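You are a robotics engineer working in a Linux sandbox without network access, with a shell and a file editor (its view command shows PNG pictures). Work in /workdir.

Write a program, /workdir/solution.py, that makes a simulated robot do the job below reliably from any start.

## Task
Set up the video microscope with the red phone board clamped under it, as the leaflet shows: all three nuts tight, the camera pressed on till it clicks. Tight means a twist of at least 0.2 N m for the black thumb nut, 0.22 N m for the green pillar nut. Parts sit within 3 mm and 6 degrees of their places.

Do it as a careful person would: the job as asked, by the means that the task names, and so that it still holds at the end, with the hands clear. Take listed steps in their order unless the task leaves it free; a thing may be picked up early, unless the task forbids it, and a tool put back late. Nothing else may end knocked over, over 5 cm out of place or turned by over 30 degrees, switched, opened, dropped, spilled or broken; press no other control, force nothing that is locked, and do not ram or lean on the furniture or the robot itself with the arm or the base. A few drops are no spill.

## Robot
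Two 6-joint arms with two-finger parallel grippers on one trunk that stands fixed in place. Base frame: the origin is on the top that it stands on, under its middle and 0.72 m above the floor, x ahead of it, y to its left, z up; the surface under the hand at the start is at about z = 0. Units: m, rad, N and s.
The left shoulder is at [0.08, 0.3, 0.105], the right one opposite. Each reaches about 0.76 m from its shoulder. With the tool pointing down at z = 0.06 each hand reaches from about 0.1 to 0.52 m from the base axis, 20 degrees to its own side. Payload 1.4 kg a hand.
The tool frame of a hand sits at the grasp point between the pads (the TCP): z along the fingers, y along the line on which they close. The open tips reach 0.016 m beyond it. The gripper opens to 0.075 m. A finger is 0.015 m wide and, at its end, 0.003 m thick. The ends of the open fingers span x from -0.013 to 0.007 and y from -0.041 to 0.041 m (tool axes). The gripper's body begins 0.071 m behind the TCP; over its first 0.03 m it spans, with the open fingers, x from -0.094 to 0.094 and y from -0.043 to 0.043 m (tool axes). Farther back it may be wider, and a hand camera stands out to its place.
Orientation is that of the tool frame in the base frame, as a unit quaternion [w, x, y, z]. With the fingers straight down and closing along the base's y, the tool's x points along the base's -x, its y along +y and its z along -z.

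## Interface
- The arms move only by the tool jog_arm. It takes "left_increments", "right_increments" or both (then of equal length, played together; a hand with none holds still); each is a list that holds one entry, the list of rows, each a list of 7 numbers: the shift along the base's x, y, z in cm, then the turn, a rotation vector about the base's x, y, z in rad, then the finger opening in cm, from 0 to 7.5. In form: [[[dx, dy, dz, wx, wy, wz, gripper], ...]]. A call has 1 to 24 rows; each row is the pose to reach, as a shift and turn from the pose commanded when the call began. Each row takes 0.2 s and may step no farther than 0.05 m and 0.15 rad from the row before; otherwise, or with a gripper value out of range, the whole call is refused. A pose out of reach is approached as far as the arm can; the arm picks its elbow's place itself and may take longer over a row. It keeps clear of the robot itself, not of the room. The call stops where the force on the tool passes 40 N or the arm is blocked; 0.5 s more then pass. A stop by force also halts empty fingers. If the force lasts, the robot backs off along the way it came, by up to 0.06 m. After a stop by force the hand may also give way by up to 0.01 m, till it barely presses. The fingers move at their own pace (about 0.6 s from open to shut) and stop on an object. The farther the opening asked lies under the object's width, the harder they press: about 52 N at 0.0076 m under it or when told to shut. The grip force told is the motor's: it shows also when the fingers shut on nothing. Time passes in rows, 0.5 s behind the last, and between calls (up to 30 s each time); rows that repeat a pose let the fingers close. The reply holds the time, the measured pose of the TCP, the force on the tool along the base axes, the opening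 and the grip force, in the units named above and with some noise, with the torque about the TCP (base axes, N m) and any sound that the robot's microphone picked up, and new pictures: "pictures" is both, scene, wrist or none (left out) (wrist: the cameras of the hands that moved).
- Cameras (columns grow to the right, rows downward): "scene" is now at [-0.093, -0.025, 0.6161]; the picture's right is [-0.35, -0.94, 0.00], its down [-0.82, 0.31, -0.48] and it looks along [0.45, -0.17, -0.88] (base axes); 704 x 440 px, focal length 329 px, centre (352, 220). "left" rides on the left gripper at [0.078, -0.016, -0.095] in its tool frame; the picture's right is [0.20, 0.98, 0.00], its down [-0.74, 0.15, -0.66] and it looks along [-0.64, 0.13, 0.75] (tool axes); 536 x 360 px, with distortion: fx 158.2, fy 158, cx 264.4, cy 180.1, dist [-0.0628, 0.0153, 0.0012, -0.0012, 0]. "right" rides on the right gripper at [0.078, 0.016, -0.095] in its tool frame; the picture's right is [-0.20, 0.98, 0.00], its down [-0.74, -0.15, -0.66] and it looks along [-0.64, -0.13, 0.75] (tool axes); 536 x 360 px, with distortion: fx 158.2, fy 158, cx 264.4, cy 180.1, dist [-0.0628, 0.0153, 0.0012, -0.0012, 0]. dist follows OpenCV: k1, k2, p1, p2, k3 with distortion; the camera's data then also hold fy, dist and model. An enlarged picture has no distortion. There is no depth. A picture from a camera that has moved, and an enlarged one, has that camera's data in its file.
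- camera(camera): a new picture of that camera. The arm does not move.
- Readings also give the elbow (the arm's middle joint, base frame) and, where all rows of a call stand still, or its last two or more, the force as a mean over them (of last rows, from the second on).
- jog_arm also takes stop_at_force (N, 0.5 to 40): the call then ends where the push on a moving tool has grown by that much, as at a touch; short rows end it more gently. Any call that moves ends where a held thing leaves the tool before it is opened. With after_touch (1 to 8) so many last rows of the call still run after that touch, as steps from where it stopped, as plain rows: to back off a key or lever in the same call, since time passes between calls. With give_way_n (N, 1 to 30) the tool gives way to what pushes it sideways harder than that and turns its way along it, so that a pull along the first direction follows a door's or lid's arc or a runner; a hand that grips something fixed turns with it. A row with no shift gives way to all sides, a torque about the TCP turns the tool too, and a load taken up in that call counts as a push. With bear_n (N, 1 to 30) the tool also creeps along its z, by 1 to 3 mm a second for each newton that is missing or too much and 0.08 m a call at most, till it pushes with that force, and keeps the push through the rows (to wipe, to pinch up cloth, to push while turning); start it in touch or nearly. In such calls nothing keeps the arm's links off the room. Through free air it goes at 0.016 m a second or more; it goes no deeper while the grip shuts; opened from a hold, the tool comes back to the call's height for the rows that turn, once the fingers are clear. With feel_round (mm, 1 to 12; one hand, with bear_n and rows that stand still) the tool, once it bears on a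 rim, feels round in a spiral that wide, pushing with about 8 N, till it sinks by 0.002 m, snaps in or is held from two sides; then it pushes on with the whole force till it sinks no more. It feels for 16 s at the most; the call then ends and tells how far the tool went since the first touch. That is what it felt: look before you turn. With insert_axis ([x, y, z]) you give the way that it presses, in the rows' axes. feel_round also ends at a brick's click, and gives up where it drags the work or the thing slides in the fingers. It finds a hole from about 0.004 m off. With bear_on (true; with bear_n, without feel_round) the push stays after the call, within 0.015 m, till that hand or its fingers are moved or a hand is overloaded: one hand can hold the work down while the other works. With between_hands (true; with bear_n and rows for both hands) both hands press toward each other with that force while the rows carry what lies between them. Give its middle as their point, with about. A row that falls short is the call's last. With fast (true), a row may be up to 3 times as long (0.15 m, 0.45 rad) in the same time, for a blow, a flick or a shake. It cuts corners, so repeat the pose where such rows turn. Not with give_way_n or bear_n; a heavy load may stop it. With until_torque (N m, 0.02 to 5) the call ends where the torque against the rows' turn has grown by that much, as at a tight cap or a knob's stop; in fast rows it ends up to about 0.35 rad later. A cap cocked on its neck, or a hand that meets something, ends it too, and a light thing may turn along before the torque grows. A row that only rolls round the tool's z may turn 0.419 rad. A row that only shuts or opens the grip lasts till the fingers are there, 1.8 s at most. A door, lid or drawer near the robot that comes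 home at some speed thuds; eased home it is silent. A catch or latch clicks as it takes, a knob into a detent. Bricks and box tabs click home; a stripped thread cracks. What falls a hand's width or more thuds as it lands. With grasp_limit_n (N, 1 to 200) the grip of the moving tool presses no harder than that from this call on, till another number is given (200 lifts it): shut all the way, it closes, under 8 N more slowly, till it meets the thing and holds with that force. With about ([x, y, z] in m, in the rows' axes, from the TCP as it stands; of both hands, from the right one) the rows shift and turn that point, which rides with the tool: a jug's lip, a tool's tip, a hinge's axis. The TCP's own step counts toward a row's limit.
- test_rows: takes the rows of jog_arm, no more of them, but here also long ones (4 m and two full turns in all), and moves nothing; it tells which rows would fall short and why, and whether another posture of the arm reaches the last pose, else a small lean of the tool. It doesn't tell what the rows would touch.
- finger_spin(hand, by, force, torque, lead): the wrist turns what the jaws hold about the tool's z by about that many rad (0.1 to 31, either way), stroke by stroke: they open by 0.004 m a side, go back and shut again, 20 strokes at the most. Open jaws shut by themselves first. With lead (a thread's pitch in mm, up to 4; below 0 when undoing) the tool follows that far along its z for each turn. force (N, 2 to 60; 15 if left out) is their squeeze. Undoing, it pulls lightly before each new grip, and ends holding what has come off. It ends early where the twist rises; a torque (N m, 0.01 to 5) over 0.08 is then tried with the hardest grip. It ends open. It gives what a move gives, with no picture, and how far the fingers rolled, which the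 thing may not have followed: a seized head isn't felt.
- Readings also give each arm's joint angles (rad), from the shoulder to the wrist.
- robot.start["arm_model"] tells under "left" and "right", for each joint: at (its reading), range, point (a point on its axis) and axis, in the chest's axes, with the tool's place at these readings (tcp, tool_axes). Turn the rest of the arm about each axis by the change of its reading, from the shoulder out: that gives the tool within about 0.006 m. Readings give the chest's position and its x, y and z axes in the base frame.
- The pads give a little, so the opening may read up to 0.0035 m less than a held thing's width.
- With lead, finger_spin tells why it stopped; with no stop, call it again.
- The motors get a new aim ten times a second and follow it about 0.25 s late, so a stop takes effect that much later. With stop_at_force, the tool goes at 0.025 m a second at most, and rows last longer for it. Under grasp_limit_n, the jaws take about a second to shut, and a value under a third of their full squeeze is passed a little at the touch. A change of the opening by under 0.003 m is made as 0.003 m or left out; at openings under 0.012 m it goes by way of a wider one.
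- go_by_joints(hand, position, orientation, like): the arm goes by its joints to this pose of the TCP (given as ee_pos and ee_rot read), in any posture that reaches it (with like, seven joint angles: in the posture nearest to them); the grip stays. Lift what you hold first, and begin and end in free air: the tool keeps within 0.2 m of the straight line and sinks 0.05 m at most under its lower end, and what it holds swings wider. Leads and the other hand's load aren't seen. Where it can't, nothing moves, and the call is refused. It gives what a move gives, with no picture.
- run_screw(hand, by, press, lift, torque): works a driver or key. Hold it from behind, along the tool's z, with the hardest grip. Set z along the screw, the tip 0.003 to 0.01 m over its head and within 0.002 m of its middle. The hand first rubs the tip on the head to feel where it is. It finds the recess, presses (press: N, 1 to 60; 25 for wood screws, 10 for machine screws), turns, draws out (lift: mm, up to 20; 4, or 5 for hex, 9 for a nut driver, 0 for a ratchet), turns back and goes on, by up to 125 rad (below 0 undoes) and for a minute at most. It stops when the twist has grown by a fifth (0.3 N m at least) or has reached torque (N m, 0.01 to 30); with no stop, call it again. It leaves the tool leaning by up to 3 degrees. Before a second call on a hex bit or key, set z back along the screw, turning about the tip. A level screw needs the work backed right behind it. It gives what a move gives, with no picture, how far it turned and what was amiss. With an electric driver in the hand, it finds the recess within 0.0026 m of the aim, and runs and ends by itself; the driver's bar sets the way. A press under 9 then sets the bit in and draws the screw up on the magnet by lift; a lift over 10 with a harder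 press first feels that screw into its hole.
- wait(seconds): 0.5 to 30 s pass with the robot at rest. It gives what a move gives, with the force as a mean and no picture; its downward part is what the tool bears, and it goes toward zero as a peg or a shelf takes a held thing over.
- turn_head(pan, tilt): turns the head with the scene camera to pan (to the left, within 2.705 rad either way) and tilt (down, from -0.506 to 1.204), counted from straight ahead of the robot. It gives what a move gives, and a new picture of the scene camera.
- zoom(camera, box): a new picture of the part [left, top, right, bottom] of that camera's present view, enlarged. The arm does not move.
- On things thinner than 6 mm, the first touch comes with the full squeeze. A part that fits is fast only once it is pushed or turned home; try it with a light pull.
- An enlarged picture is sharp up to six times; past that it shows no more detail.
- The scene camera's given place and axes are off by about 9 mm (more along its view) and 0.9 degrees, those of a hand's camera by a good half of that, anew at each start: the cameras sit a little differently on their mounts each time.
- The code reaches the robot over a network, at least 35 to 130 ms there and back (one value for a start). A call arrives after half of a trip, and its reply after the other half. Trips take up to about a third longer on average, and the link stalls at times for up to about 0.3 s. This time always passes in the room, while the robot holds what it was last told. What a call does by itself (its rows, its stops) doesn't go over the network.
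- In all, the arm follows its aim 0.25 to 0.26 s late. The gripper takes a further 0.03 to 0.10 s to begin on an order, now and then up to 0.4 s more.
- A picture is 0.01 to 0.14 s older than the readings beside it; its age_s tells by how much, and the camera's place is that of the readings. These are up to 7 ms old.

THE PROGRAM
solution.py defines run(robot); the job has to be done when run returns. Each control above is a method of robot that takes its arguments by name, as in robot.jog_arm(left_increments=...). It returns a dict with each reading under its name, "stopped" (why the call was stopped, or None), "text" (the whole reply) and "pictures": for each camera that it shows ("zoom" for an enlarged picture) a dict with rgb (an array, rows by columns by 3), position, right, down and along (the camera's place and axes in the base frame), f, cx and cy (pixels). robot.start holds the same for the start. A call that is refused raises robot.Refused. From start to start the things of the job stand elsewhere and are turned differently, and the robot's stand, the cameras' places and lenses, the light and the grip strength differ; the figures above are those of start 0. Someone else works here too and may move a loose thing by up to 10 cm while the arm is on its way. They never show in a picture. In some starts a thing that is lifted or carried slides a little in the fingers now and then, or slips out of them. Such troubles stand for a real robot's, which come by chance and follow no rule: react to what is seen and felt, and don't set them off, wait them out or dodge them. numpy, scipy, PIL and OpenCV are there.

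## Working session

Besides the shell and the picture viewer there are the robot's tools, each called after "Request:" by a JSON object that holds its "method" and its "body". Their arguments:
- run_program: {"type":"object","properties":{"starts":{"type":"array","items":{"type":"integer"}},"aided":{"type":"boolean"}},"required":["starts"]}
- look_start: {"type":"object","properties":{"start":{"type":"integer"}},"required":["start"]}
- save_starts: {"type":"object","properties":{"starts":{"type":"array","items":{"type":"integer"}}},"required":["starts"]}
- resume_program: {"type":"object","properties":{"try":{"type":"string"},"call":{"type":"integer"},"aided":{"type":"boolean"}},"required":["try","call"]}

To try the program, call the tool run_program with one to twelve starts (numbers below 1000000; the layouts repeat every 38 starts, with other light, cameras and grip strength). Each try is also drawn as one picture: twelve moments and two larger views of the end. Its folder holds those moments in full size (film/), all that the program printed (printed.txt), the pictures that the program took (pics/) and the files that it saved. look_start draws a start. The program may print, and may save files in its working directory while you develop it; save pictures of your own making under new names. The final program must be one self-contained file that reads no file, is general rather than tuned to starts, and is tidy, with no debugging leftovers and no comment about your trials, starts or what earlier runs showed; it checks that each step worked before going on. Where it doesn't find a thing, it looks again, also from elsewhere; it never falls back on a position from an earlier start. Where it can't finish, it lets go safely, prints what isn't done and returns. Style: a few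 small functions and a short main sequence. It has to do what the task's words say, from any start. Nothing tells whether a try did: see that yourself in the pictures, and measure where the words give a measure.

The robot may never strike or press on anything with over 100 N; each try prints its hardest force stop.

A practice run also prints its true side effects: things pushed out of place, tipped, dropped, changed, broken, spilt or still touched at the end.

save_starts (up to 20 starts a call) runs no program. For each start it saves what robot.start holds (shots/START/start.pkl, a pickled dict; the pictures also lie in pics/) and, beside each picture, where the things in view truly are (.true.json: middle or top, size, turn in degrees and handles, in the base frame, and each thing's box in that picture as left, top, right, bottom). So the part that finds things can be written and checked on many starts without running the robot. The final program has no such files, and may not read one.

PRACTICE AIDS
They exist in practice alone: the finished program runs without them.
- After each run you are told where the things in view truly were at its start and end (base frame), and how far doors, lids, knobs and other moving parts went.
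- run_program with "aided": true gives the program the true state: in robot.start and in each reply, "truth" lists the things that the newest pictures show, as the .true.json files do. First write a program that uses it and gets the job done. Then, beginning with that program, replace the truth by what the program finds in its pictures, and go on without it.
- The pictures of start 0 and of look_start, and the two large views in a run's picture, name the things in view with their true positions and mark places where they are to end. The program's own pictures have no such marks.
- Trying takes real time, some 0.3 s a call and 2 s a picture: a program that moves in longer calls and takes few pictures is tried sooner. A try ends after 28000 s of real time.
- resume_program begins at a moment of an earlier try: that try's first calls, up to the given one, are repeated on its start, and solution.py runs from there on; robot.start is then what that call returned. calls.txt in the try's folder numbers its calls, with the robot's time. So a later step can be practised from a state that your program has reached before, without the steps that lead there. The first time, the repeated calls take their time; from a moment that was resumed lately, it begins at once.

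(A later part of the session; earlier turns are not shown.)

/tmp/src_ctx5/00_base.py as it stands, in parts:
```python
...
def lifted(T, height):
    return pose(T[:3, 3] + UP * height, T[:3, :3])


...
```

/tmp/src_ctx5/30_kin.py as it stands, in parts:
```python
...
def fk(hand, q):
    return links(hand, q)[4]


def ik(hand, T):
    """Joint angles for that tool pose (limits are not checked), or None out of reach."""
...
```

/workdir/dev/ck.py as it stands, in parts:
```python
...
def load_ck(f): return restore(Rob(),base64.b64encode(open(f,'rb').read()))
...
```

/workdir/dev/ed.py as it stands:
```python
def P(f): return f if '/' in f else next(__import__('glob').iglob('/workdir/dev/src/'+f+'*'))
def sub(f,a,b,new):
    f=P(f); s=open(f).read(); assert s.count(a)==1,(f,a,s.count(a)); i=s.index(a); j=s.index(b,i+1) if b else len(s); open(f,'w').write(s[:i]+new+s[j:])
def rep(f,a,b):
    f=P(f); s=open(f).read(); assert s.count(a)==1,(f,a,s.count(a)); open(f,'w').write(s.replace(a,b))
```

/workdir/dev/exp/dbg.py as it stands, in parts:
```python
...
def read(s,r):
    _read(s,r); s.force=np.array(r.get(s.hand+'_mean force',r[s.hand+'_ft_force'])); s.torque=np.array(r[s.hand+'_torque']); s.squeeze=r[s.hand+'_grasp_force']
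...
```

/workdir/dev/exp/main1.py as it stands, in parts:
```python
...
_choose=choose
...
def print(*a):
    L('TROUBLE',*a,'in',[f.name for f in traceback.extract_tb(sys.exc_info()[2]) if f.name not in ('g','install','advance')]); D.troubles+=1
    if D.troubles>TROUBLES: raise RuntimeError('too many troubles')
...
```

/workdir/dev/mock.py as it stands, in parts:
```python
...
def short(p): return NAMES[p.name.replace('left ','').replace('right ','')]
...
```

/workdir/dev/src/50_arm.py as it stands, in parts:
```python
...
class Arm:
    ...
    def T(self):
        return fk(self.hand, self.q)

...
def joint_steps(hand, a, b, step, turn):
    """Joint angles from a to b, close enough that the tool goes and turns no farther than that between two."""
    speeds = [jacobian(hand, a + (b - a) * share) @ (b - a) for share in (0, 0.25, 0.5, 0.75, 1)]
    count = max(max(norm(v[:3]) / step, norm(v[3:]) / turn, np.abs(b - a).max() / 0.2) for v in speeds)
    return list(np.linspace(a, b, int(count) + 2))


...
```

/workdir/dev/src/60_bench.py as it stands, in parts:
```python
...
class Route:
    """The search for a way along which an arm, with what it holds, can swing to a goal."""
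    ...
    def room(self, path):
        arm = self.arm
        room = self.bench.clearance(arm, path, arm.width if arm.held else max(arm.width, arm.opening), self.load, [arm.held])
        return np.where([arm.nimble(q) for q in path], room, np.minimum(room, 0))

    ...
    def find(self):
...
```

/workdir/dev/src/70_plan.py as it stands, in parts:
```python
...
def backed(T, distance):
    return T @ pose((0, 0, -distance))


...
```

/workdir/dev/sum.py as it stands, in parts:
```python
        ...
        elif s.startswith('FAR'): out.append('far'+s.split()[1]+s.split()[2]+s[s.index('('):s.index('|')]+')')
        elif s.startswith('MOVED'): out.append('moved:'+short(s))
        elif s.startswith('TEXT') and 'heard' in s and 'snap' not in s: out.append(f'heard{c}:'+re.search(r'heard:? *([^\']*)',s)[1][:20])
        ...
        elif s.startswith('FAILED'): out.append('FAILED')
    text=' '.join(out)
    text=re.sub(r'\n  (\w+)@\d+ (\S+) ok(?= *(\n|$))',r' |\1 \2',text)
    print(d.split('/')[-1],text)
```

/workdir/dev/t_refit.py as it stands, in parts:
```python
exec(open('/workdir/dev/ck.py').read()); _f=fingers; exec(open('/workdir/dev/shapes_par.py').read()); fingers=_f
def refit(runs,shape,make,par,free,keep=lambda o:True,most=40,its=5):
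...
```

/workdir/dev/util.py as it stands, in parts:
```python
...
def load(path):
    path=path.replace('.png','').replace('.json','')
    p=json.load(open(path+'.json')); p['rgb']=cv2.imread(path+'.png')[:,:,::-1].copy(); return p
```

```bash
cd /workdir; python3 - <<'EOF'
exec(open('/workdir/dev/ed.py').read())
rep('/workdir/dev/sum.py',"    text=' '.join(out)\n","""    strip=lambda o:re.sub(r'^!\\d+','',o)
    out=[o for k,o in enumerate(out) if o.startswith(('\\n','ok','BAD')) or strip(o) not in map(strip,out[max(k-(12 if o.startswith('moved') else 2),0):k])]
    text=' '.join(out)
""")
rep('/workdir/dev/sum.py',"elif s.startswith('MOVED'): out.append('moved:'+short(s))","elif s.startswith('MOVED') and t0 and ('board' not in s or 'phone' in s): out.append('moved:'+short(s))")
EOF
awk '/===== long/{f=1} /===== ring/{f=0} f' runs/036_start6/dbg.txt | cut -c1-170 | head -64
```

```text
[283 520s] ===== long spacer left pinch 0 tilt 60 drop 24 sweep 0 cost 1.8  from [490. 195.  -0.] cpu 0
[285 532s] see#132 l long spacer: ok sc 1.00 n 80 moved (-1.8 -4.1 -2.4 | 0.1 0.4 2.3) sd (2.8 2.6 2.5 | 0.4 0.7 1.2) px/mm 3.5
[286 535s]   settle l 1 calls, miss (-0.4 -1.6 -1.0 | -0.1 0.5 0.3) F [ 0.6  0.2 -0.1] sag 
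[287 535s] see#133 l long spacer: ok sc 0.97 n 76 moved (-0.8 -0.0 -0.1 | 0.1 -0.1 -1.3) sd (1.9 2.2 1.4 | 0.3 0.4 1.4) px/mm 3.5
[289 541s]   settle l 2 calls, miss (0.2 0.2 0.5 | -0.1 -0.1 0.1) F [ 0.5 -0.1  0.1] sag [ 2. -2. -1.  4.  3. 10.]
[290 542s]   grip (0, 200) width 29.3 squeeze 60.4
[292 544s] see#134 l long spacer: ok sc 0.88 n 90 moved (1.8 -2.8 1.0 | -1.5 -1.0 1.0) sd (0.8 1.8 1.1 | 1.5 0.7 0.5) px/mm 3.5
[294 546s] see#135 s long spacer: ok sc 0.98 n 93 moved (-0.8 3.8 -1.5 | 1.4 0.3 -1.5) sd (1.6 2.0 1.3 | 0.8 0.6 0.5) px/mm 2.3
[294 546s] in hand (-1.1 0.3 1.4 | -0.1 -0.2 0.2)
[296 552s] see#136 l stand: ok sc 0.78 n 59 moved (2.3 -0.6 0.3 | -0.0 -0.7 -0.2) sd (4.0 2.6 2.5 | 0.4 0.6 0.5) px/mm 1.9
[297 552s] see#137 l stand: ok sc 0.82 n 66 moved (-0.1 0.0 0.0 | -0.0 0.0 -0.1) sd (0.6 0.8 0.5 | 0.2 0.3 0.3) px/mm 2.4
[297 552s] see#138 l long spacer: ok sc 0.93 n 81 moved (0.1 -0.9 -0.0 | -0.1 0.0 0.0) sd (0.4 1.4 0.8 | 1.2 0.4 0.4) px/mm 1.8
[298 552s] see#139 s stand: ok sc 0.88 n 127 moved (-0.1 -1.3 0.3 | -0.1 0.1 0.0) sd (0.7 0.8 0.5 | 0.2 0.2 0.2) px/mm 2.9
[298 552s] see#140 s long spacer: ok sc 0.97 n 130 moved (-0.1 1.7 -0.4 | 0.8 -0.7 -0.7) sd (0.4 0.8 0.5 | 0.9 0.3 0.4) px/mm 3.3
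[301 560s]   settle l 3 calls, miss (-1.1 -1.2 0.5 | -0.0 0.1 -0.1) F [0.8 0.  0.3] sag [ 1. -6.  1. -4.  7. 11.]
[302 560s] see#141 l stand: ok sc 0.87 n 66 moved (0.6 0.6 -0.1 | 0.0 -0.1 0.2) sd (2.0 1.3 1.2 | 0.3 0.3 0.3) px/mm 1.9
[303 560s] see#142 l stand: ok sc 0.88 n 75 moved (-0.1 -0.0 -0.1 | -0.0 -0.0 -0.0) sd (0.5 0.7 0.4 | 0.2 0.2 0.3) px/mm 2.6
[303 560s] see#143 l long spacer: ok sc 0.94 n 89 moved (0.1 -1.5 0.2 | -0.9 0.3 0.1) sd (0.4 1.3 0.8 | 1.2 0.4 0.4) px/mm 1.9
[304 560s] see#144 s stand: ok sc 0.87 n 125 moved (-0.1 -0.2 0.1 | 0.0 0.1 0.1) sd (0.4 0.3 0.3 | 0.2 0.2 0.2) px/mm 3.2
[304 560s] see#145 s long spacer: ok sc 0.94 n 153 moved (0.0 1.6 -0.2 | 0.9 -0.3 -0.1) sd (0.4 0.7 0.4 | 0.8 0.3 0.3) px/mm 3.5
[305 563s]   settle l 1 calls, miss (0.7 0.4 0.1 | -0.0 -0.3 -0.0) F [ 0.8 -0.7 -0.5] sag [ 1. -6.  1. -4.  7. 11.]
[306 564s]     sink: off (0.1 0.4 185.3 | 0.0 -0.3 0.0) aim [-0.3 -0.5  0.2] F [-0.1 -0.3  0. ] T  w 29.3
[307 565s]     sink: off (0.3 0.6 183.7 | 0.1 -0.2 0.0) aim [-0.6 -0.7  0.3] F [ 0.5  0.1 -0.6] T  w 29.3
[308 566s]     sink: off (0.2 0.1 182.5 | 0.1 -0.1 0.0) aim [-0.7 -0.5  0. ] F [ 2.4 -1.6  1.2] T  w 29.3
[309 566s]     sink: off (-0.1 0.1 181.4 | 0.1 -0.1 0.0) aim [-0.4 -0.5 -0.4] F [ 0.9 -0.2  0.8] T  w 29.3
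[310 567s]     sink: off (0.3 -0.4 180.0 | 0.1 -0.2 0.0) aim [-0.7  0.  -0.5] F [ 2.5 -1.6  0.7] T  w 29.3
[311 569s]     sink: off (-0.5 0.0 164.4 | 0.3 -0.0 0.0) aim [-0.  -0.3  0.6] F [ 0.9 -0.5  0.3] T  w 29.1
[312 571s]     sink: off (-0.8 -0.7 148.7 | 0.1 -0.1 0.0) aim [0.3 0.3 0.7] F [ 2.7 -0.9  0. ] T  w 29.1
[313 573s]     sink: off (-0.2 -0.4 133.2 | 0.1 -0.2 0.0) aim [-0.2 -0.1  0.5] F [2.2 0.3 1. ] T  w 29.1
[314 575s]     sink: off (0.4 0.3 118.2 | 0.1 -0.3 0.0) aim [-0.7 -0.7 -0.1] F [-0.6 -0.2 -0.3] T  w 29.1
[315 577s]     sink: off (0.9 0.1 107.2 | -0.0 -0.5 0.0) aim [-1.  -0.6 -4. ] F [0.3 0.8 1. ] T  w 29.1
[315 577s]    SINK 107.2 10
[316 580s]   settle l 1 calls, miss (0.3 0.2 -1.4 | 0.1 -0.2 -0.0) F [ 0.   0.2 -0.2] sag [ 1. -6.  1. -4.  7. 11.]
[317 580s] see#146 l stand: ok sc 0.89 n 203 moved (-0.7 -0.3 0.8 | -0.4 0.3 0.5) sd (1.8 1.2 1.2 | 0.3 0.3 0.3) px/mm 1.6
[318 580s] see#147 l stand: ok sc 0.93 n 14 moved (0.0 0.2 0.1 | -0.1 -0.0 -0.0) sd (0.3 0.4 0.4 | 0.2 0.2 0.2) px/mm 4.0
[318 580s] see#148 l long spacer: ok sc 0.95 n 106 moved (-0.1 -1.3 0.2 | -1.1 0.2 -0.5) sd (0.4 1.3 0.8 | 1.2 0.4 0.4) px/mm 3.5
[319 580s] see#149 s stand: ok sc 0.92 n 108 moved (-0.1 -0.2 0.1 | 0.0 -0.1 0.1) sd (0.3 0.3 0.3 | 0.2 0.2 0.2) px/mm 3.3
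[319 580s] see#150 s long spacer: ok sc 0.98 n 138 moved (0.3 1.6 0.7 | 0.9 -0.1 0.3) sd (0.4 0.7 0.5 | 0.8 0.3 0.3) px/mm 3.2
[320 581s]     sink: off (0.4 -0.0 110.6 | -0.1 -0.3 0.0) aim [-0.4  0.1 -0.3] F [ 0.2 -0.1 -0.3] T  w 29.1
[321 582s]     sink: off (0.4 0.1 110.0 | -0.2 -0.3 0.0) aim [-0.4 -0.2 -1.2] F [ 1.4 -1.2 -0.2] T  w 29.1
[322 583s]     sink: off (0.2 0.0 107.9 | -0.1 -0.2 0.0) aim [-0.3 -0.1 -0.7] F [-0.8  0.6 -0.1] T  w 29.1
[323 584s]     sink: off (0.3 0.3 107.9 | -0.2 -0.3 0.0) aim [-0.4 -0.4 -2.1] F [ 0.7 -1.6 -0.5] T  w 29.1
[324 584s]     sink: off (-0.8 -0.8 105.9 | -0.2 -0.3 0.0) aim [ 0.8  0.7 -1.7] F [ 1.8 -1.8  0.8] T  w 29.1
[325 585s]     sink: off (-0.4 -0.2 104.3 | -0.2 -0.3 0.0) aim [ 0.4  0.1 -1.6] F [ 1.7 -1.2  0.7] T  w 29.1
[326 587s]     sink: off (-0.5 -0.8 94.9 | -0.5 -0.7 0.0) aim [ 0.8  0.5 -5.5] F [0.4 0.3 0.4] T  w 29.1
[326 587s]    SINK 94.9 7
[327 590s]   settle l 1 calls, miss (-0.2 0.2 0.5 | -0.0 -0.3 -0.0) F [-0.8 -0.7 -1.1] sag [ 1. -6.  1. -4.  7. 11.]
[328 590s]     sink: off (0.7 0.4 99.7 | -0.1 -0.4 0.0) aim [-0.3 -0.8 -1.8] F [ 0.1 -0.6  0.6] T  w 29.1
[329 591s]     sink: off (0.5 -0.2 99.5 | -0.1 -0.4 0.0) aim [-0.1 -0.2 -3.1] F [-0.6  0.1  0.6] T  w 29.1
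[330 592s]     sink: off (0.4 0.2 98.8 | -0.0 -0.5 0.0) aim [-0.  -0.6 -3.9] F [0.5 0.3 0.6] T  w 29.1
[330 592s]    SINK 98.8 3
[331 595s]   settle l 1 calls, miss (-0.7 -0.6 -0.1 | -0.1 -0.1 -0.2) F [-0.3  0.1 -0.9] sag [ 1. -6.  1. -4.  7. 11.]
[332 596s]     sink: off (0.2 -0.2 103.1 | -0.2 -0.2 0.0) aim [ 0.2  0.4 -1.2] F [ 0.1 -1.   0.5] T  w 29.1
[333 596s]     sink: off (0.3 0.1 101.6 | -0.2 -0.2 0.0) aim [ 0.1  0.2 -1.3] F [ 0.1 -0.5  0.1] T  w 29.1
[334 597s]     sink: off (0.6 -0.3 101.8 | -0.3 -0.3 0.0) aim [-0.1  0.5 -2.9] F [ 0.2 -0.7  0.4] T  w 29.1
[335 598s]     sink: off (0.3 0.1 99.7 | -0.2 -0.3 0.0) aim [ 0.2  0.2 -2.4] F [-0.1 -0.7  0.1] T  w 29.1
[336 599s]     sink: off (-0.3 -0.2 98.2 | -0.2 -0.3 0.0) aim [ 0.7  0.4 -2.4] F [ 1.2 -0.3  0.8] T  w 29.1
[337 600s]     sink: off (0.1 -0.1 96.9 | -0.2 -0.4 0.0) aim [ 0.5  0.3 -2.5] F [ 0.3 -1.5  0.1] T  w 29.1
[338 601s]     sink: off (0.5 -0.1 96.0 | -0.3 -0.4 0.0) aim [ 0.1  0.3 -3.1] F [0.2 0.1 0. ] T  w 29.1
[339 602s]     sink: off (-0.8 -1.5 89.0 | -0.7 -0.5 0.0) aim [ 1.4  1.2 -7.9] F [-0.7  0.5  0.1] T  w 29.1
[339 602s]    SINK 89.0 8
[340 605s]   settle l 1 calls, miss (0.7 0.2 1.0 | -0.0 -0.3 -0.0) F [ 0.   0.2 -0.4] sag [ 1. -6.  1. -4.  7. 11.]
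[341 605s] see#151 l stand: ok sc 0.90 n 249 moved (-0.5 -0.7 -0.1 | -0.3 0.2 0.2) sd (1.4 0.8 0.9 | 0.2 0.3 0.3) px/mm 1.6
[342 605s] see#152 l stand: ok sc 0.98 n 41 moved (-0.0 0.0 -0.2 | -0.0 0.0 0.1) sd (0.2 0.3 0.2 | 0.2 0.2 0.2) px/mm 4.0
```

```bash
cd /workdir; grep -n -A8 '===== monitor right' runs/036_start6/dbg.txt | cut -c1-200 | head -8; grep -n -E '^ *(899|900|901|902|903) ' runs/036_start6/calls.txt | cut -c1-600; ls runs/036_start6 | grep -v '^s0' | head -40
```

```text
954:[901 1492s] ===== monitor right pinch 5 tilt 40 drop 0 sweep 0 cost 0.7 STOPOVER [140.1  80. ] from [514.  70.   4.] cpu 1
955-[902 1504s] MOVED teal board cradle [432. -24.  73.] [0.054, 0.091]
956-[902 1504s] MOVED red phone board [434. -23.  75.] [0.062, 0.087]
957-[902 1504s] MOVED gold board clamp [398.  32.  78.] [0.069, 0.087]
958-[902 1504s] MOVED long black spacer [499.  22.  47.] [0.015, 0.078]
959-[902 1504s] MOVED short orange spacer [526.  41.  96.] [0.079, 0.113]
960-[902 1504s] MOVED white ring lamp [483.  12. 105.] [0.061, 0.15]
961-[902 1504s] MOVED grey focus arm [507.  29. 147.] [0.095, 0.198]
899:899 1492.2 s zoom
900:900 1492.5 s zoom
901:901 1492.9 s camera
902:902 1504.3 s jog_arm
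903:903 1505.9 s wait
calls.txt
ck_0_54.z
ck_10_603.z
ck_11_689.z
ck_12_721.z
ck_13_818.z
ck_14_854.z
ck_15_901.z
ck_1_88.z
ck_2_119.z
ck_3_155.z
ck_4_155.z
ck_5_254.z
ck_6_283.z
ck_7_468.z
ck_8_506.z
ck_9_543.z
ck_end_1369.z
dbg.txt
film
film.png
obs.pkl
pics
printed.txt
solution.py
views.pkl
```

```bash
cd /workdir; cat dev/ck.py; cat > /tmp/a.py <<'EOF'
exec(open('/workdir/dev/ck.py').read())
b,stand,parts=load_ck('runs/036_start6/ck_15_901.z')
p=parts[15]; pl=_choose(b,p); arm=pl.arm; p.local=p.local@pl.pick_turn; arm.opening=27
goal=ik(arm.hand,backed(p.T@pl.grasp,32)); r=Route(b,arm,goal); print(r.tight, arm.q, arm.T[:3,3], b.arms[0].q)
way=r.find(); a=arm.target
for s in way:
    path=joint_steps(arm.hand,a,s,32,.13); a=s
    for q,c in zip(path,r.room(path)): print(q,fk(arm.hand,q)[:3,3].round(),round(c))
b,stand,parts=load_ck('runs/036_start6/ck_6_283.z')
p=parts[6]; pl=_choose(b,p)
for h in (180,120,100,80,40): print(h,ik(pl.arm.hand,lifted(p.seat.T@pl.seat_turn,h)@pl.grasp))
EOF
OMP_NUM_THREADS=1 python3 /tmp/a.py
```

```text
exec(open('/workdir/dev/lib.py').read())
os.chdir('/tmp'); exec(open('/workdir/dev/exp/dbg.py').read()); os.chdir('/workdir')
class Rob: pass
def load_ck(f): return restore(Rob(),base64.b64encode(open(f,'rb').read()))
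def load_obs(run):
    out=[]
    with open(run+'/obs.pkl','rb') as f:
        while True:
            try: o=pickle.load(f)
            except EOFError: break
            C=o['C']; o['view']=View(dict(rgb=cv2.imdecode(o['jpg'],1),f=o['f'],cx=o['centre'][0]+.5,cy=o['centre'][1]+.5,position=C[:3,3]/1000,right=C[:3,0],down=C[:3,1],along=C[:3,2]))
            o['others']=[(SHAPES[n] if isinstance(n,str) else fingers(round(n[1]),n[2]),U) for n,U in o['others'] if isinstance(n,str) or 0<=n[1]<80]; out.append(o)
    return out
def big(view,items,others=(),up=2,gamma=1):
    im=cv2.resize(np.clip(255*(np.clip(view.rgb,0,255)/255)**gamma,0,255).astype('u1')[:,:,::-1],None,fx=up,fy=up,interpolation=cv2.INTER_CUBIC)
    for shape,T in items:
        e=Edges(view,shape,T,others)
        if not len(e.local): continue
        px,off,w=e.peaks(T,5); good=(w*np.exp(-0.5*(off/1.3)**2)).max(1)>0.3
        for u,g in zip((px+.5)*up-.5,good): cv2.circle(im,(int(round(u[0])),int(round(u[1]))),1,(0,255,0) if g else (0,0,255),-1)
    return imTraceback (most recent call last):
  File "/tmp/a.py", line 3, in <module>
    p=parts[15]; pl=_choose(b,p); arm=pl.arm; p.local=p.local@pl.pick_turn; arm.opening=27
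                    ^^^^^^^
NameError: name '_choose' is not defined. Did you mean: 'choose'?
```

```bash
cd /workdir; python3 - <<'EOF'
import pickle
s=pickle.load(open('shots/0/start.pkl','rb'))
for j in s['arm_model']['left']['joints'] if 'joints' in s['arm_model']['left'] else s['arm_model']['left']: print(j)
EOF
grep -h -o 'TEXT.*' runs/036_start*/dbg.txt | cut -c1-260 | sed 's/[0-9.-]\+/N/g' | sort | uniq -c | sort -rn | head -20
```

```text
at
range
point
axis
slides
tcp
tool_axes
     17 TEXT jog_arm ['stopped in row N (right hand): the torque grew by the amount asked; the commanded pose is now the measured one']
      6 TEXT jog_arm ['stopped in row N (left hand): the torque grew by the amount asked; the commanded pose is now the measured one']
      5 TEXT jog_arm ['stopped in row N (left hand): the arm was blocked; the commanded pose is now the measured one']
      4 TEXT jog_arm ['heard: snap']
      4 TEXT jog_arm ["right hand out of reach, approached as far as the arm can: row N (row N: the arm would meet the robot's body; short by N m and N rad)"]
      3 TEXT jog_arm ['the right forearm leant on something, up to N N']
      3 TEXT jog_arm ['stopped in row N (right hand): the arm was blocked; the commanded pose is now the measured one']
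      3 TEXT jog_arm ['left hand out of reach, approached as far as the arm can: row N (row N: the arm would meet the other arm; short by N m and N rad)']
      3 TEXT jog_arm ['heard: thud']
      1 TEXT jog_arm ['stopped in row N (right hand): the held thing left the tool; the commanded pose is now the measured one']
      1 TEXT jog_arm ['heard: thud, thud']
      1 TEXT jog_arm ['heard: pop', 'stopped in row N (right hand): the force on the tool passed its limit at N N (the readings are from after the stop); the commanded pose is now the measured one']
      1 TEXT jog_arm ["stopped in row N (left hand): the arm was blocked (hand on the robot's body); the commanded pose is now the measured one"]
```

```bash
cd /workdir; sed -i 's/_choose/choose/g' /tmp/a.py; OMP_NUM_THREADS=1 python3 /tmp/a.py; python3 - <<'EOF'
import pickle
s=pickle.load(open('shots/0/start.pkl','rb'))
print(s['arm_model']['left']['range'],s['arm_model']['right']['range'])
EOF
grep -h 'TEXT' runs/036_start*/dbg.txt | grep -e 'meet' -e leant | cut -c1-220
```

```text
[ 1.13 16.13] [ 0.79 -0.03  1.48  1.32  0.01 -0.  ] [267.26 -91.37 219.25] [ 0.02 -0.7   1.54  0.62  0.01 -0.01]
[ 0.8  -0.04  1.48  1.32  0.02 -0.01] [268. -92. 221.] 3
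[ 0.85 -0.06  1.44  1.34  0.09  0.02] [262. -91. 238.] 12
[ 0.85 -0.06  1.44  1.34  0.09  0.02] [262. -91. 238.] 12
[ 0.81  0.01  1.37  1.31  0.04 -0.07] [285. -78. 240.] 11
[ 0.77  0.08  1.3   1.29 -0.02 -0.17] [308. -66. 240.] 14
[ 0.73  0.15  1.23  1.26 -0.07 -0.26] [333. -56. 239.] 24
[ 0.69  0.22  1.16  1.24 -0.13 -0.35] [359. -47. 238.] 26
[ 0.65  0.3   1.09  1.22 -0.18 -0.45] [387. -40. 235.] 34
[ 0.61  0.37  1.02  1.19 -0.23 -0.54] [414. -35. 232.] 37
[ 0.56  0.44  0.95  1.17 -0.29 -0.64] [443. -32. 227.] 38
[ 0.52  0.51  0.88  1.14 -0.34 -0.73] [471. -30. 223.] 40
[ 0.52  0.51  0.88  1.14 -0.34 -0.73] [471. -30. 223.] 40
[ 0.52  0.55  0.92  1.07 -0.36 -0.72] [480. -21. 198.] 31
[ 0.52  0.58  0.97  1.   -0.38 -0.7 ] [486. -12. 173.] 39
[ 0.53  0.61  1.02  0.93 -0.4  -0.68] [492.  -4. 148.] 35
[ 0.53  0.65  1.07  0.86 -0.42 -0.67] [495.   3. 122.] 21
[ 0.53  0.68  1.11  0.79 -0.44 -0.65] [497.   9.  96.] 17
[ 0.53  0.71  1.16  0.72 -0.46 -0.63] [498.  14.  69.] 18
180 [-0.71  0.28  1.29  0.71  0.71  0.52]
120 [-0.71  0.26  1.57  0.47  0.71  0.52]
100 [-0.71  0.26  1.64  0.39  0.71  0.52]
80 [-0.71  0.27  1.71  0.31  0.71  0.52]
40 [-0.71  0.31  1.82  0.16  0.71  0.52]
[[-2.58309, 3.01942], [-1.53589, 2.05949], [0.0, 0.0], [0.03491, 3.05433], [-1.53589, 1.53589], [0.03491, 3.10669], [-2.05949, 2.05949]] [[-2.58309, 3.01942], [-1.53589, 2.05949], [0.0, 0.0], [0.03491, 3.05433], [-1.53589, 1.53589], [0.03491, 3.10669], [-2.05949, 2.05949]]
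[1027 1565s] TEXT jog_arm ["right hand out of reach, approached as far as the arm can: row 2 (row 2: the arm would meet the robot's body; short by 0.01 m and 0.017 rad)"]
[1032 1570s] TEXT jog_arm ["right hand out of reach, approached as far as the arm can: row 2 (row 2: the arm would meet the robot's body; short by 0.011 m and 0.017 rad)"]
[630 976s] TEXT jog_arm ["right hand out of reach, approached as far as the arm can: row 1 (row 1: the arm would meet the robot's body; short by 0.004 m and 0.0 rad)"]
[635 981s] TEXT jog_arm ["right hand out of reach, approached as far as the arm can: row 2 (row 2: the arm would meet the robot's body; short by 0.005 m and 0.0 rad)"]
[641 1003s] TEXT jog_arm ['left hand out of reach, approached as far as the arm can: row 9 (row 9: the arm would meet the other arm; short by 0.008 m and 0.017 rad)']
[643 1005s] TEXT jog_arm ['left hand out of reach, approached as far as the arm can: row 1 (row 1: the arm would meet the other arm; short by 0.004 m and 0.0 rad)']
[645 1008s] TEXT jog_arm ['left hand out of reach, approached as far as the arm can: row 1 (row 1: the arm would meet the other arm; short by 0.004 m and 0.0 rad)']
[1366 2500s] TEXT jog_arm ['the right forearm leant on something, up to 8 N']
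[1367 2500s] TEXT jog_arm ['the right forearm leant on something, up to 17 N']
[1370 2508s] TEXT jog_arm ['the right forearm leant on something, up to 10 N']
```

```bash
cd /workdir; for s in 0 5 6 8 3 10; do echo "$s: $(awk '/===== long/{f=1} /===== ring/{f=0} f' runs/036_start$s/dbg.txt | grep SINK | awk '{printf "%s ",$4}')"; done; awk '/===== long/{f=1} /===== ring/{f=0} f' runs/036_start8/dbg.txt | grep -v see# | cut -c1-130 | tail -32 | head -22
```

```text
0: 107.9 113.3 118.6 105.1 104.4 102.2 93.0 96.5 82.3 84.3 82.2 81.1 75.4 78.9 83.9 81.2 78.9 81.6 81.1 81.6 83.7 84.7 72.5 73.0 
5: 94.1 94.7 82.1 85.5 89.0 91.0 88.5 89.3 89.3 94.7 96.5 100.2 98.0 99.9 105.2 105.7 109.6 115.2 121.6 127.0 112.7 117.8 122.7 123.3 
6: 107.2 94.9 98.8 89.0 92.4 91.4 96.7 97.1 96.7 99.0 100.8 107.3 97.1 99.3 103.2 108.1 113.8 119.8 117.1 114.8 102.4 107.8 113.5 114.0 
8: 100.7 105.8 112.9 118.5 125.6 125.5 103.3 106.8 95.0 100.4 102.3 107.6 111.5 97.3 101.3 103.3 102.3 107.3 106.2 110.4 101.0 105.3 107.2 112.7 
3: 103.4 106.8 23.0 
10: 97.5 21.9 
[886 1355s]     sink: off (0.6 -0.2 110.4 | -0.1 -0.5 0.0) aim [-0.2  1.2 -4.3] F [ 0.8 -1.3  1.1] T  w 29.0
[886 1355s]    SINK 110.4 3
[887 1358s]   settle l 1 calls, miss (0.5 0.4 0.0 | -0.1 -0.3 -0.0) F [ 0.3 -0.2  0.1] sag [ 2. -0. -6. -3.  5. -0.]
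[888 1358s]     sink: off (-0.2 -1.0 114.5 | 0.0 -0.3 0.0) aim [-0.3 -0.1 -1.1] F [-0.1  0.4  0.9] T  w 29.0
[889 1359s]     sink: off (0.0 -0.5 112.9 | 0.0 -0.2 0.0) aim [-0.5 -0.5 -0.9] F [ 1.3 -0.1  0.2] T  w 29.0
[890 1360s]     sink: off (-0.5 -1.0 111.7 | 0.0 -0.3 0.0) aim [-0.  -0.  -1.2] F [1.  0.1 0. ] T  w 29.0
[891 1361s]     sink: off (-0.3 -1.2 110.2 | 0.0 -0.2 0.0) aim [-0.2  0.1 -1.2] F [-1.   1.1 -0.8] T  w 29.0
[892 1362s]     sink: off (-0.3 -1.0 109.6 | -0.0 -0.3 0.0) aim [-0.1 -0.1 -2.1] F [ 1.3 -2.  -0.1] T  w 29.0
[893 1362s]     sink: off (-0.0 -0.5 107.5 | -0.0 -0.3 0.0) aim [-0.4 -0.6 -1.5] F [ 0.9 -1.3  0.3] T  w 29.0
[894 1364s]     sink: off (0.6 -1.0 101.0 | -0.5 -0.4 0.0) aim [-0.9 -0.5 -8.5] F [ 0.8 -0.6  3.1] T  w 29.0
[894 1364s]    SINK 101.0 7
[895 1367s]   settle l 1 calls, miss (-1.2 -0.5 0.5 | -0.2 -0.2 -0.1) F [ 0.6 -0.2 -0.1] sag [ 2. -0. -6. -3.  5. -0.]
[896 1368s]     sink: off (0.3 -0.6 105.9 | -0.1 -0.1 0.0) aim [ 1.1  0.6 -1.9] F [ 0.  -0.7  0.2] T  w 29.0
[897 1369s]     sink: off (0.3 -0.6 105.8 | -0.0 -0.1 0.0) aim [ 1.1  0.6 -3.3] F [ 0.2 -0.1 -0.1] T  w 29.0
[898 1370s]     sink: off (1.0 -0.2 105.3 | -0.0 -0.2 0.0) aim [ 0.5  0.2 -4.3] F [-0.3 -1.1  0.2] T  w 29.0
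[898 1370s]    SINK 105.3 3
[899 1372s]   settle l 1 calls, miss (1.8 -0.4 0.4 | -0.3 -0.6 0.0) F [-1.4 -0.1 -2.4] sag [ 2. -0. -6. -3.  5. -0.]
[903 1373s]     sink: off (0.8 -0.2 110.2 | -0.1 -0.6 0.0) aim [-1.   0.9 -1.9] F [ 0.3 -0.8  0.1] T  w 29.0
[904 1374s]     sink: off (-0.2 -0.7 110.0 | -0.1 -0.5 0.0) aim [-0.4  1.1 -3.2] F [ 1.2 -2.3  1.1] T  w 29.0
[905 1375s]     sink: off (0.8 -0.1 107.8 | -0.1 -0.6 0.0) aim [-1.4  0.5 -2.5] F [ 1.5 -1.6  0.8] T  w 29.0
[906 1376s]     sink: off (0.2 -0.4 107.2 | -0.1 -0.5 0.0) aim [-0.8  0.8 -3.4] F [ 1.4 -0.8  0.1] T  w 29.0
[906 1376s]    SINK 107.2 4
```

```bash
cd /workdir; for s in 0 3 8 10 5; do echo "$s: $(grep -e SINK -e ===== runs/036_start$s/dbg.txt | awk '/long/{exit} /=====/{printf "\n  %s %s %s: ",$4,$5,$6; next} {printf "%s ",$4}')"; done; awk '/===== left thumb/{f=1} f' runs/036_start8/dbg.txt | cut -c1-150 | head -48
```

```text
0: 
  teal cradle right: 1.5 
  red phone board: 2.8 
  left gold clamp: 21.5 25.2 9.6 13.0 10.4 14.1 13.4 0.1 
  right gold clamp: 
  right gold clamp: 0.4 
  left thumb nut: 11.7 11.9 12.1 11.4 11.9 12.2 11.9 12.0 11.6 11.9 11.7 8.0 
  right thumb nut: 6.1 
3: 
  teal cradle left: 9.5 11.3 0.2 
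  left gold clamp: 22.4 27.4 30.2 27.3 30.4 25.9 23.2 24.3 28.0 27.3 26.6 23.3 28.6 19.5 20.0 22.0 26.2 23.0 20.5 24.9 30.4 26.6 31.0 30.4 
  left gold clamp: 27.1 11.5 0.2 
  right gold clamp: 0.3 
  left thumb nut: 13.4 12.2 12.8 16.2 12.3 12.6 16.3 17.1 15.9 19.3 11.8 15.7 19.2 22.3 17.8 18.1 15.2 15.5 19.5 18.6 22.4 20.8 18.1 19.7 
  left thumb nut: 13.2 13.0 12.7 5.5 
  right thumb nut: 
  right thumb nut: 
8: 
  teal cradle right: 1.3 
  red phone board: 2.6 
  left gold clamp: 
  left gold clamp: 9.5 -0.1 
  left thumb nut: 14.2 12.5 15.9 12.0 12.8 17.9 14.9 12.4 17.4 22.7 12.1 17.2 22.1 16.4 19.8 12.0 14.0 11.9 11.9 11.9 16.7 18.9 21.5 12.0 
  left thumb nut: 
  left thumb nut: 
  left thumb nut: 
  left thumb nut: 
  left thumb nut: 
  left thumb nut: 
  right thumb nut: 6.1 
10: 
  teal cradle left: 3.4 5.7 1.1 
  left gold clamp: 
  left gold clamp: -0.0 
  right gold clamp: 
  right gold clamp: 0.2 
  left thumb nut: 14.5 12.6 13.0 6.4 
  right thumb nut: 13.1 12.9 12.4 13.3 13.3 12.7 12.7 12.5 12.6 16.5 12.4 12.7 12.9 21.3 11.8 12.0 11.3 8.1 
  right thumb nut: 
  right thumb nut: 
5: 
  teal cradle right: 1.0 
  red phone board: 6.4 8.6 8.2 7.8 5.0 4.3 8.4 2.9 5.9 10.1 1.7 
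  left gold clamp: 
  left gold clamp: 
  left gold clamp: 
  left gold clamp: 0.1 
  right gold clamp: 
  right gold clamp: 
  right gold clamp: 1.4 
  left thumb nut: 4.6 
[209 322s] ===== left thumb nut left pinch 0 tilt 30 drop 0 sweep 120 cost 0.9  from [380. 237.   0.] cpu 1
[211 330s] see#111 l left thumb nut: ok sc 0.83 n 118 moved (-6.2 -1.1 -2.4 | 0.5 0.5 -0.3) sd (2.9 2.4 2.4 | 0.4 0.6 3.4) px/mm 6.1
[212 333s]   settle l 1 calls, miss (-1.1 -0.3 -0.6 | -0.2 0.2 -0.1) F [-0.8 -0.6 -0.3] sag 
[213 333s] see#112 l left thumb nut: ok sc 0.80 n 115 moved (1.4 0.1 -0.6 | 0.1 0.9 2.1) sd (1.4 1.4 0.7 | 0.3 0.3 2.5) px/mm 6.4
[215 338s]   settle l 2 calls, miss (1.4 -0.2 -0.3 | -0.2 -0.1 0.2) F [0.4 0.2 0. ] sag [ 2.  2. -2. -3.  1. -3.]
[216 340s]   grip (0, 200) width 23.5 squeeze 54.2
[218 341s] see#113 l left thumb nut: ok sc 0.68 n 88 moved (1.4 0.2 -1.1 | -0.6 -1.2 0.1) sd (1.3 0.4 1.1 | 0.6 1.6 0.5) px/mm 6.5
[220 343s] see#114 s left thumb nut: ok sc 0.86 n 38 moved (0.4 -0.8 -0.1 | -0.0 -0.6 -0.0) sd (1.7 1.6 1.2 | 0.4 0.4 0.7) px/mm 2.8
[220 343s] in hand (0.6 0.3 0.2 | 0.2 -1.5 -0.3)
[222 347s] see#115 l stand: ok sc 0.92 n 488 moved (-1.0 -1.3 2.6 | -0.2 0.0 0.0) sd (2.8 3.0 2.7 | 0.6 0.5 0.5) px/mm 1.3
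[223 347s] see#116 l stand: ok sc 0.90 n 351 moved (0.1 -0.1 -0.0 | 0.1 0.2 -0.0) sd (0.2 0.2 0.2 | 0.2 0.2 0.2) px/mm 2.9
[223 347s] see#117 l teal cradle: ok sc 0.98 n 153 moved (0.0 0.0 -0.2 | 0.1 0.2 0.0) sd (0.2 0.2 0.2 | 0.2 0.2 0.2) px/mm 2.8
[223 347s] see#118 l red phone board: ok sc 0.91 n 338 moved (0.0 -0.1 -0.4 | 0.5 0.2 -0.1) sd (0.2 0.2 0.2 | 0.2 0.2 0.2) px/mm 2.8
[223 347s] see#119 l left gold clamp: ok sc 0.90 n 174 moved (0.6 0.2 -1.1 | -0.0 -0.2 -0.2) sd (0.3 0.2 0.4 | 0.4 0.6 0.3) px/mm 2.7
[223 347s] see#120 l left thumb nut: ok sc 0.83 n 83 moved (0.7 0.3 -0.3 | -0.5 0.9 0.1) sd (1.1 0.3 0.9 | 0.5 1.2 0.6) px/mm 3.1
[224 347s] see#121 s stand: ok sc 0.90 n 46 moved (1.0 0.1 0.8 | 0.1 -0.2 0.0) sd (0.7 0.7 0.6 | 0.2 0.2 0.2) px/mm 3.8
[224 347s] see#122 s teal cradle: ok sc 1.00 n 18 moved (0.1 0.0 0.1 | 0.0 -0.0 0.0) sd (0.3 0.2 0.4 | 0.2 0.2 0.2) px/mm 3.6
[224 347s] see#123 s red phone board: ok sc 0.93 n 171 moved (-0.5 -0.8 0.7 | 0.2 0.1 -0.2) sd (0.3 0.2 0.4 | 0.2 0.2 0.2) px/mm 3.6
[224 347s] see#124 s left gold clamp: ok sc 0.78 n 50 moved (0.1 -0.5 0.2 | 0.9 0.2 0.4) sd (0.3 0.2 0.4 | 0.3 0.4 0.3) px/mm 3.5
[224 347s] see#125 s left thumb nut: NO sc 0.00 n 0 moved (0.0 0.0 0.0 | 0.0 0.0 0.0) sd (0.7 0.3 0.5 | 0.3 0.4 0.6) px/mm 3.7
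[225 351s]   settle l 1 calls, miss (-1.0 0.1 -0.3 | 0.0 0.1 -0.1) F [0.5 1.7 0.4] sag 
[226 351s] see#126 l stand: ok sc 0.93 n 432 moved (0.6 0.6 0.1 | 0.1 0.0 0.3) sd (1.2 1.0 0.8 | 0.3 0.2 0.3) px/mm 1.4
[227 351s] see#127 l stand: ok sc 0.88 n 315 moved (0.1 -0.1 -0.1 | 0.1 0.2 0.0) sd (0.2 0.2 0.2 | 0.2 0.2 0.2) px/mm 3.4
[227 351s] see#128 l teal cradle: ok sc 0.97 n 138 moved (0.0 -0.0 -0.2 | 0.0 0.2 0.0) sd (0.2 0.2 0.2 | 0.2 0.2 0.2) px/mm 3.3
[227 351s] see#129 l red phone board: ok sc 0.89 n 282 moved (-0.0 -0.0 -0.2 | 0.2 0.2 0.0) sd (0.2 0.2 0.2 | 0.2 0.2 0.2) px/mm 3.3
[227 351s] see#130 l left gold clamp: ok sc 0.88 n 178 moved (0.6 0.2 -0.8 | -0.2 -0.1 -0.2) sd (0.2 0.2 0.3 | 0.3 0.3 0.3) px/mm 3.1
[227 351s] see#131 l left thumb nut: ok sc 0.82 n 85 moved (0.5 0.1 -0.2 | -0.2 0.1 0.0) sd (1.1 0.3 0.9 | 0.5 1.2 0.7) px/mm 3.4
[228 351s] see#132 s stand: ok sc 0.91 n 54 moved (-0.6 0.1 0.5 | -0.0 -0.5 -0.3) sd (0.3 0.2 0.4 | 0.2 0.2 0.2) px/mm 3.8
[228 351s] see#133 s teal cradle: ok sc 1.00 n 12 moved (0.1 0.0 0.0 | 0.0 -0.0 0.0) sd (0.3 0.2 0.4 | 0.2 0.2 0.2) px/mm 3.6
[228 351s] see#134 s red phone board: ok sc 0.93 n 161 moved (-0.2 -0.2 0.2 | 0.3 -0.1 -0.1) sd (0.2 0.2 0.4 | 0.2 0.2 0.2) px/mm 3.6
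[228 351s] see#135 s left gold clamp: ok sc 0.77 n 64 moved (0.1 -0.3 0.0 | 0.4 0.3 0.1) sd (0.3 0.2 0.4 | 0.3 0.3 0.2) px/mm 3.5
[228 351s] see#136 s left thumb nut: NO sc 0.00 n 0 moved (0.0 0.0 0.0 | 0.0 0.0 0.0) sd (0.7 0.2 0.5 | 0.3 0.4 0.7) px/mm 3.6
[230 356s]   settle l 2 calls, miss (0.3 -0.6 -0.0 | -0.1 0.1 -0.1) F [-0.4  0.4 -0.2] sag [ 0.  1. -4. -0.  2.  1.]
[231 357s]     sink: off (0.0 -1.1 19.6 | 0.0 0.1 0.0) aim [-0.1  1.3 -1.2] F [-0.8  1.3 -0.5] T  w 23.5
[232 358s]     sink: off (-0.5 -1.2 18.8 | 0.1 -0.0 0.0) aim [ 0.4  1.8 -1.9] F [ 0.6 -0.7  0.9] T  w 23.5
[233 359s]     sink: off (-1.2 0.0 16.5 | 0.2 0.1 0.0) aim [ 1.3  1.1 -1.1] F [-1.1  1.2 -0.2] T  w 23.5
[234 360s]     sink: off (0.5 -0.1 16.4 | 0.0 0.0 0.0) aim [ 0.1  1.2 -2.5] F [ 0.2 -1.   1.1] T  w 23.5
[235 361s]     sink: off (0.2 -0.0 14.9 | -0.0 0.0 0.0) aim [ 0.1  1.1 -2.5] F [0.4 0.2 0.2] T  w 23.5
[236 362s]     sink: off (0.3 -0.4 14.2 | -0.1 0.0 0.0) aim [ 0.1  1.5 -3.3] F [0.4 0.2 0.5] T  w 23.5
[236 362s]    SINK 14.2 6
[237 364s]   settle l 1 calls, miss (-0.0 -0.7 -0.3 | -0.1 0.4 -0.2) F [-0.8  0.8 -0.2] sag [ 0.  1. -4. -0.  2.  1.]
[238 364s] see#137 l stand: ok sc 0.93 n 423 moved (-0.3 0.4 0.2 | 0.1 0.0 0.2) sd (0.9 0.7 0.5 | 0.2 0.2 0.3) px/mm 1.4
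[239 364s] see#138 l stand: ok sc 0.87 n 318 moved (0.1 -0.1 -0.0 | 0.1 0.1 0.0) sd (0.2 0.2 0.2 | 0.2 0.2 0.2) px/mm 3.5
[239 364s] see#139 l teal cradle: ok sc 0.96 n 135 moved (0.0 0.0 -0.2 | 0.0 0.2 -0.0) sd (0.2 0.2 0.2 | 0.2 0.2 0.2) px/mm 3.4
[239 364s] see#140 l red phone board: ok sc 0.90 n 271 moved (-0.1 0.0 -0.1 | 0.1 0.2 0.0) sd (0.2 0.2 0.2 | 0.2 0.2 0.2) px/mm 3.4
[239 364s] see#141 l left gold clamp: ok sc 0.88 n 181 moved (0.5 0.2 -0.6 | -0.2 -0.1 -0.1) sd (0.2 0.2 0.2 | 0.3 0.3 0.2) px/mm 3.2
[239 364s] see#142 l left thumb nut: ok sc 0.78 n 83 moved (0.6 0.1 -0.3 | -0.2 -0.1 -0.0) sd (1.1 0.3 0.9 | 0.5 1.2 0.8) px/mm 3.5
[240 364s] see#143 s stand: ok sc 0.90 n 70 moved (-0.3 0.0 0.5 | 0.1 -0.4 0.1) sd (0.3 0.2 0.3 | 0.2 0.2 0.2) px/mm 3.8
```

```bash
cd /workdir; awk '/^\[1034 /{f=1} /^\[1185 /{f=0} f' runs/036_start0/dbg.txt | grep -v -e 'see#' | cut -c1-160 | (head -18; echo ...; tail -14); echo; awk '/^\[1407 /{f=1} /^\[1500 /{f=0} f' runs/036_start10/dbg.txt | grep -v -e 'see#' | cut -c1-160 | tail -9
```

```text
[1034 1573s]   grip (47.2,) width 47.1 squeeze 0.1
[1034 1573s] ===== green nut right pinch 0 tilt 20 drop 0 sweep 45 cost 2.3  from [ 213. -462.   -0.] cpu 0
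[1037 1580s]   settle r 1 calls, miss (-0.4 1.5 -2.8 | 0.3 0.6 0.0) F [-0.8  0.7 -0.5] sag 
[1040 1585s]   settle r 2 calls, miss (0.6 -0.2 -0.6 | -0.0 -0.1 -0.1) F [-0.4  0.  -0.9] sag [-4. -4. -5.  4. -7. -6.]
[1041 1587s]   grip (0, 200) width 32.3 squeeze 52.2
[1044 1588s] in hand (-1.8 -0.1 1.9 | 0.2 -1.1 -0.1)
[1050 1600s]   settle r 2 calls, miss (-0.6 -0.2 -0.6 | -0.0 0.2 -0.1) F [-0.2 -1.  -0.6] sag [-4. -2. -8.  5. -8. -2.]
[1055 1606s]   settle r 2 calls, miss (-0.1 1.1 -0.4 | 0.1 -0.1 0.1) F [-0.8  0.4 -0.8] sag [-4. -2. -8.  3. -7. -5.]
[1056 1606s]     sink: off (-0.1 -0.3 18.8 | -0.1 0.0 0.0) aim [ 0.1 -0.2  0.7] F [1.7 2.3 1.5] T  w 32.3
[1057 1607s]     sink: off (-0.2 0.6 17.5 | -0.2 0.1 0.0) aim [ 0.2 -1.   0.5] F [0.5 0.6 0.2] T  w 32.3
[1058 1608s]     sink: off (0.2 0.2 16.4 | -0.2 0.1 0.0) aim [-0.1 -0.8  0.1] F [0.7 1.  0.5] T  w 32.3
[1059 1609s]     sink: off (-0.0 0.2 16.4 | 0.0 -0.2 0.0) aim [ 0.2 -0.8 -1.4] F [1.  0.  1.9] T  w 32.3
[1060 1610s]     sink: off (-0.1 0.2 14.8 | -0.2 -0.1 0.0) aim [ 0.2 -0.8 -1.3] F [ 0.   0.5 -0.3] T  w 32.3
[1061 1610s]     sink: off (-0.0 0.2 11.7 | -0.3 0.1 0.0) aim [ 0.1 -0.9  0.2] F [ 0.2 -0.1 -0.1] T  w 32.3
[1062 1612s]     sink: off (0.5 0.3 7.7 | 0.4 -0.6 0.0) aim [-0.1 -0.7 -4.7] F [2.3 0.5 4.5] T  w 32.3
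[1062 1612s]    SINK 7.7 7
[1065 1616s]     screw_down: off (2.2 -1.5 3.2 | 0.6 0.1 0.0) aim [-1.2  0.9 -2.1] F [-3.8 -1.2  0. ] T [-0.2  -0.28  0.07] w 32.3
[1067 1621s]     screw_down: off (0.6 1.6 4.8 | -0.2 -0.6 0.0) aim [-2.1  0.1 -2.4] F [ 1.4 -0.4  2.6] T [0.03 0.04 0.08] w 32.1
...
[1159 1853s]     screw_down: off (-0.1 0.5 2.5 | 0.2 0.3 0.0) aim [-2.1  0.4 -1.9] F [-0.4 -0.7  0.3] T [-0.32  0.05  0.07] w 30.4
[1161 1859s]     screw_down: off (-0.1 -0.2 3.9 | -0.3 -0.6 0.0) aim [-1.8  0.5 -2.5] F [ 0.4 -0.6  1. ] T [-0.32 -0.03  0.11] w 30.4
[1163 1865s]     screw_down: off (-0.5 -0.3 4.0 | 0.3 0.3 0.0) aim [-1.4  1.  -3.2] F [-0.2 -1.3  1. ] T [-0.28 -0.01  0.13] w 30.4
[1165 1871s]     screw_down: off (0.7 0.9 2.5 | -0.2 -0.2 0.0) aim [-2.1 -0.  -2.5] F [-2.4 -2.5 -0.2] T [ 0.11 -0.12  0.24] w 30.6
[1167 1876s] TEXT jog_arm ['stopped in row 5 (right hand): the torque grew by the amount asked; the commanded pose is now the measured one']
[1168 1878s]     screw_down: off (-0.2 -1.4 4.5 | -0.6 -0.3 0.0) aim [-0.5  0.4 -2.9] F [ 0.12 -0.84  0.38] T [0.26 0.12 0.09] w 30.4
[1170 1882s]     screw_down: off (-0.4 0.8 8.0 | 1.9 -0.6 0.0) aim [-0.7  0.9 -8.4] F [-0.3 -0.2  3.9] T [ 0.01 -0.01  0.05] w 0.0
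[1170 1882s] TROUBLE the green nut slipped out of the fingers; trying again in ['deliver', 'screw_down', 'send', 'send']
[1171 1883s]   grip (47.2,) width 47.5 squeeze 0.0
[1174 1883s] RESULT green nut False (-0.8 -0.5 -0.5 | 0.1 -0.3 0.1) TRUE [181. 196.]
[1174 1883s] ===== green nut left pinch 0 tilt 50 drop 0 sweep 105 cost 1.3  from [357. -88. 182.] cpu 0
[1178 1896s]   settle l 1 calls, miss (1.0 0.1 -3.3 | 0.6 0.1 0.0) F [ 0.2 -1.   0.2] sag 
[1182 1904s]   settle l 3 calls, miss (-0.2 0.5 1.8 | -0.3 -0.1 0.1) F [-0.1  1.   0.2] sag [-1. -5.  1. -0.  1.  0.]
[1183 1905s]   grip (0, 200) width 30.4 squeeze 51.7

[1487 2293s]     screw_down: off (3.3 -0.9 2.1 | 0.3 -0.6 0.0) aim [-2.8  1.3 -2.7] F [ 0.2 -3.4  1.3] T [ 0.03 -0.04  0.1 ] w 30.7
[1489 2299s] TEXT jog_arm ['stopped in row 4 (right hand): the torque grew by the amount asked; the commanded pose is now the measured one']
[1490 2301s]     screw_down: off (1.5 -1.3 3.5 | -0.6 -1.2 0.0) aim [ 0.2 -1.6 -1.3] F [1.93 0.82 0.13] T [ 0.07  0.41 -0.04] w 32.1
[1492 2304s] TEXT jog_arm ['stopped in row 4 (right hand): the torque grew by the amount asked; the commanded pose is now the measured one']
[1493 2305s]     screw_down: off (-1.2 2.3 7.1 | 0.2 -1.0 0.0) aim [ 0.  -0.9 -1.5] F [-0.21 -0.02 -0.13] T [-0.01 -0.04 -0.02] w 0.0
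[1493 2305s] TROUBLE the green nut slipped out of the fingers; trying again in ['deliver', 'screw_down', 'send', 'send']
[1494 2307s]   grip (47.2,) width 47.4 squeeze 0.1
[1497 2307s] RESULT green nut False (0.7 -0.9 -1.1 | -4.5 0.6 0.6) TRUE [181. 196.]
[1497 2307s] ===== green nut right pinch 0 tilt 30 drop 0 sweep 105 cost 1.3  from [358. -91. 181.] cpu 0
```

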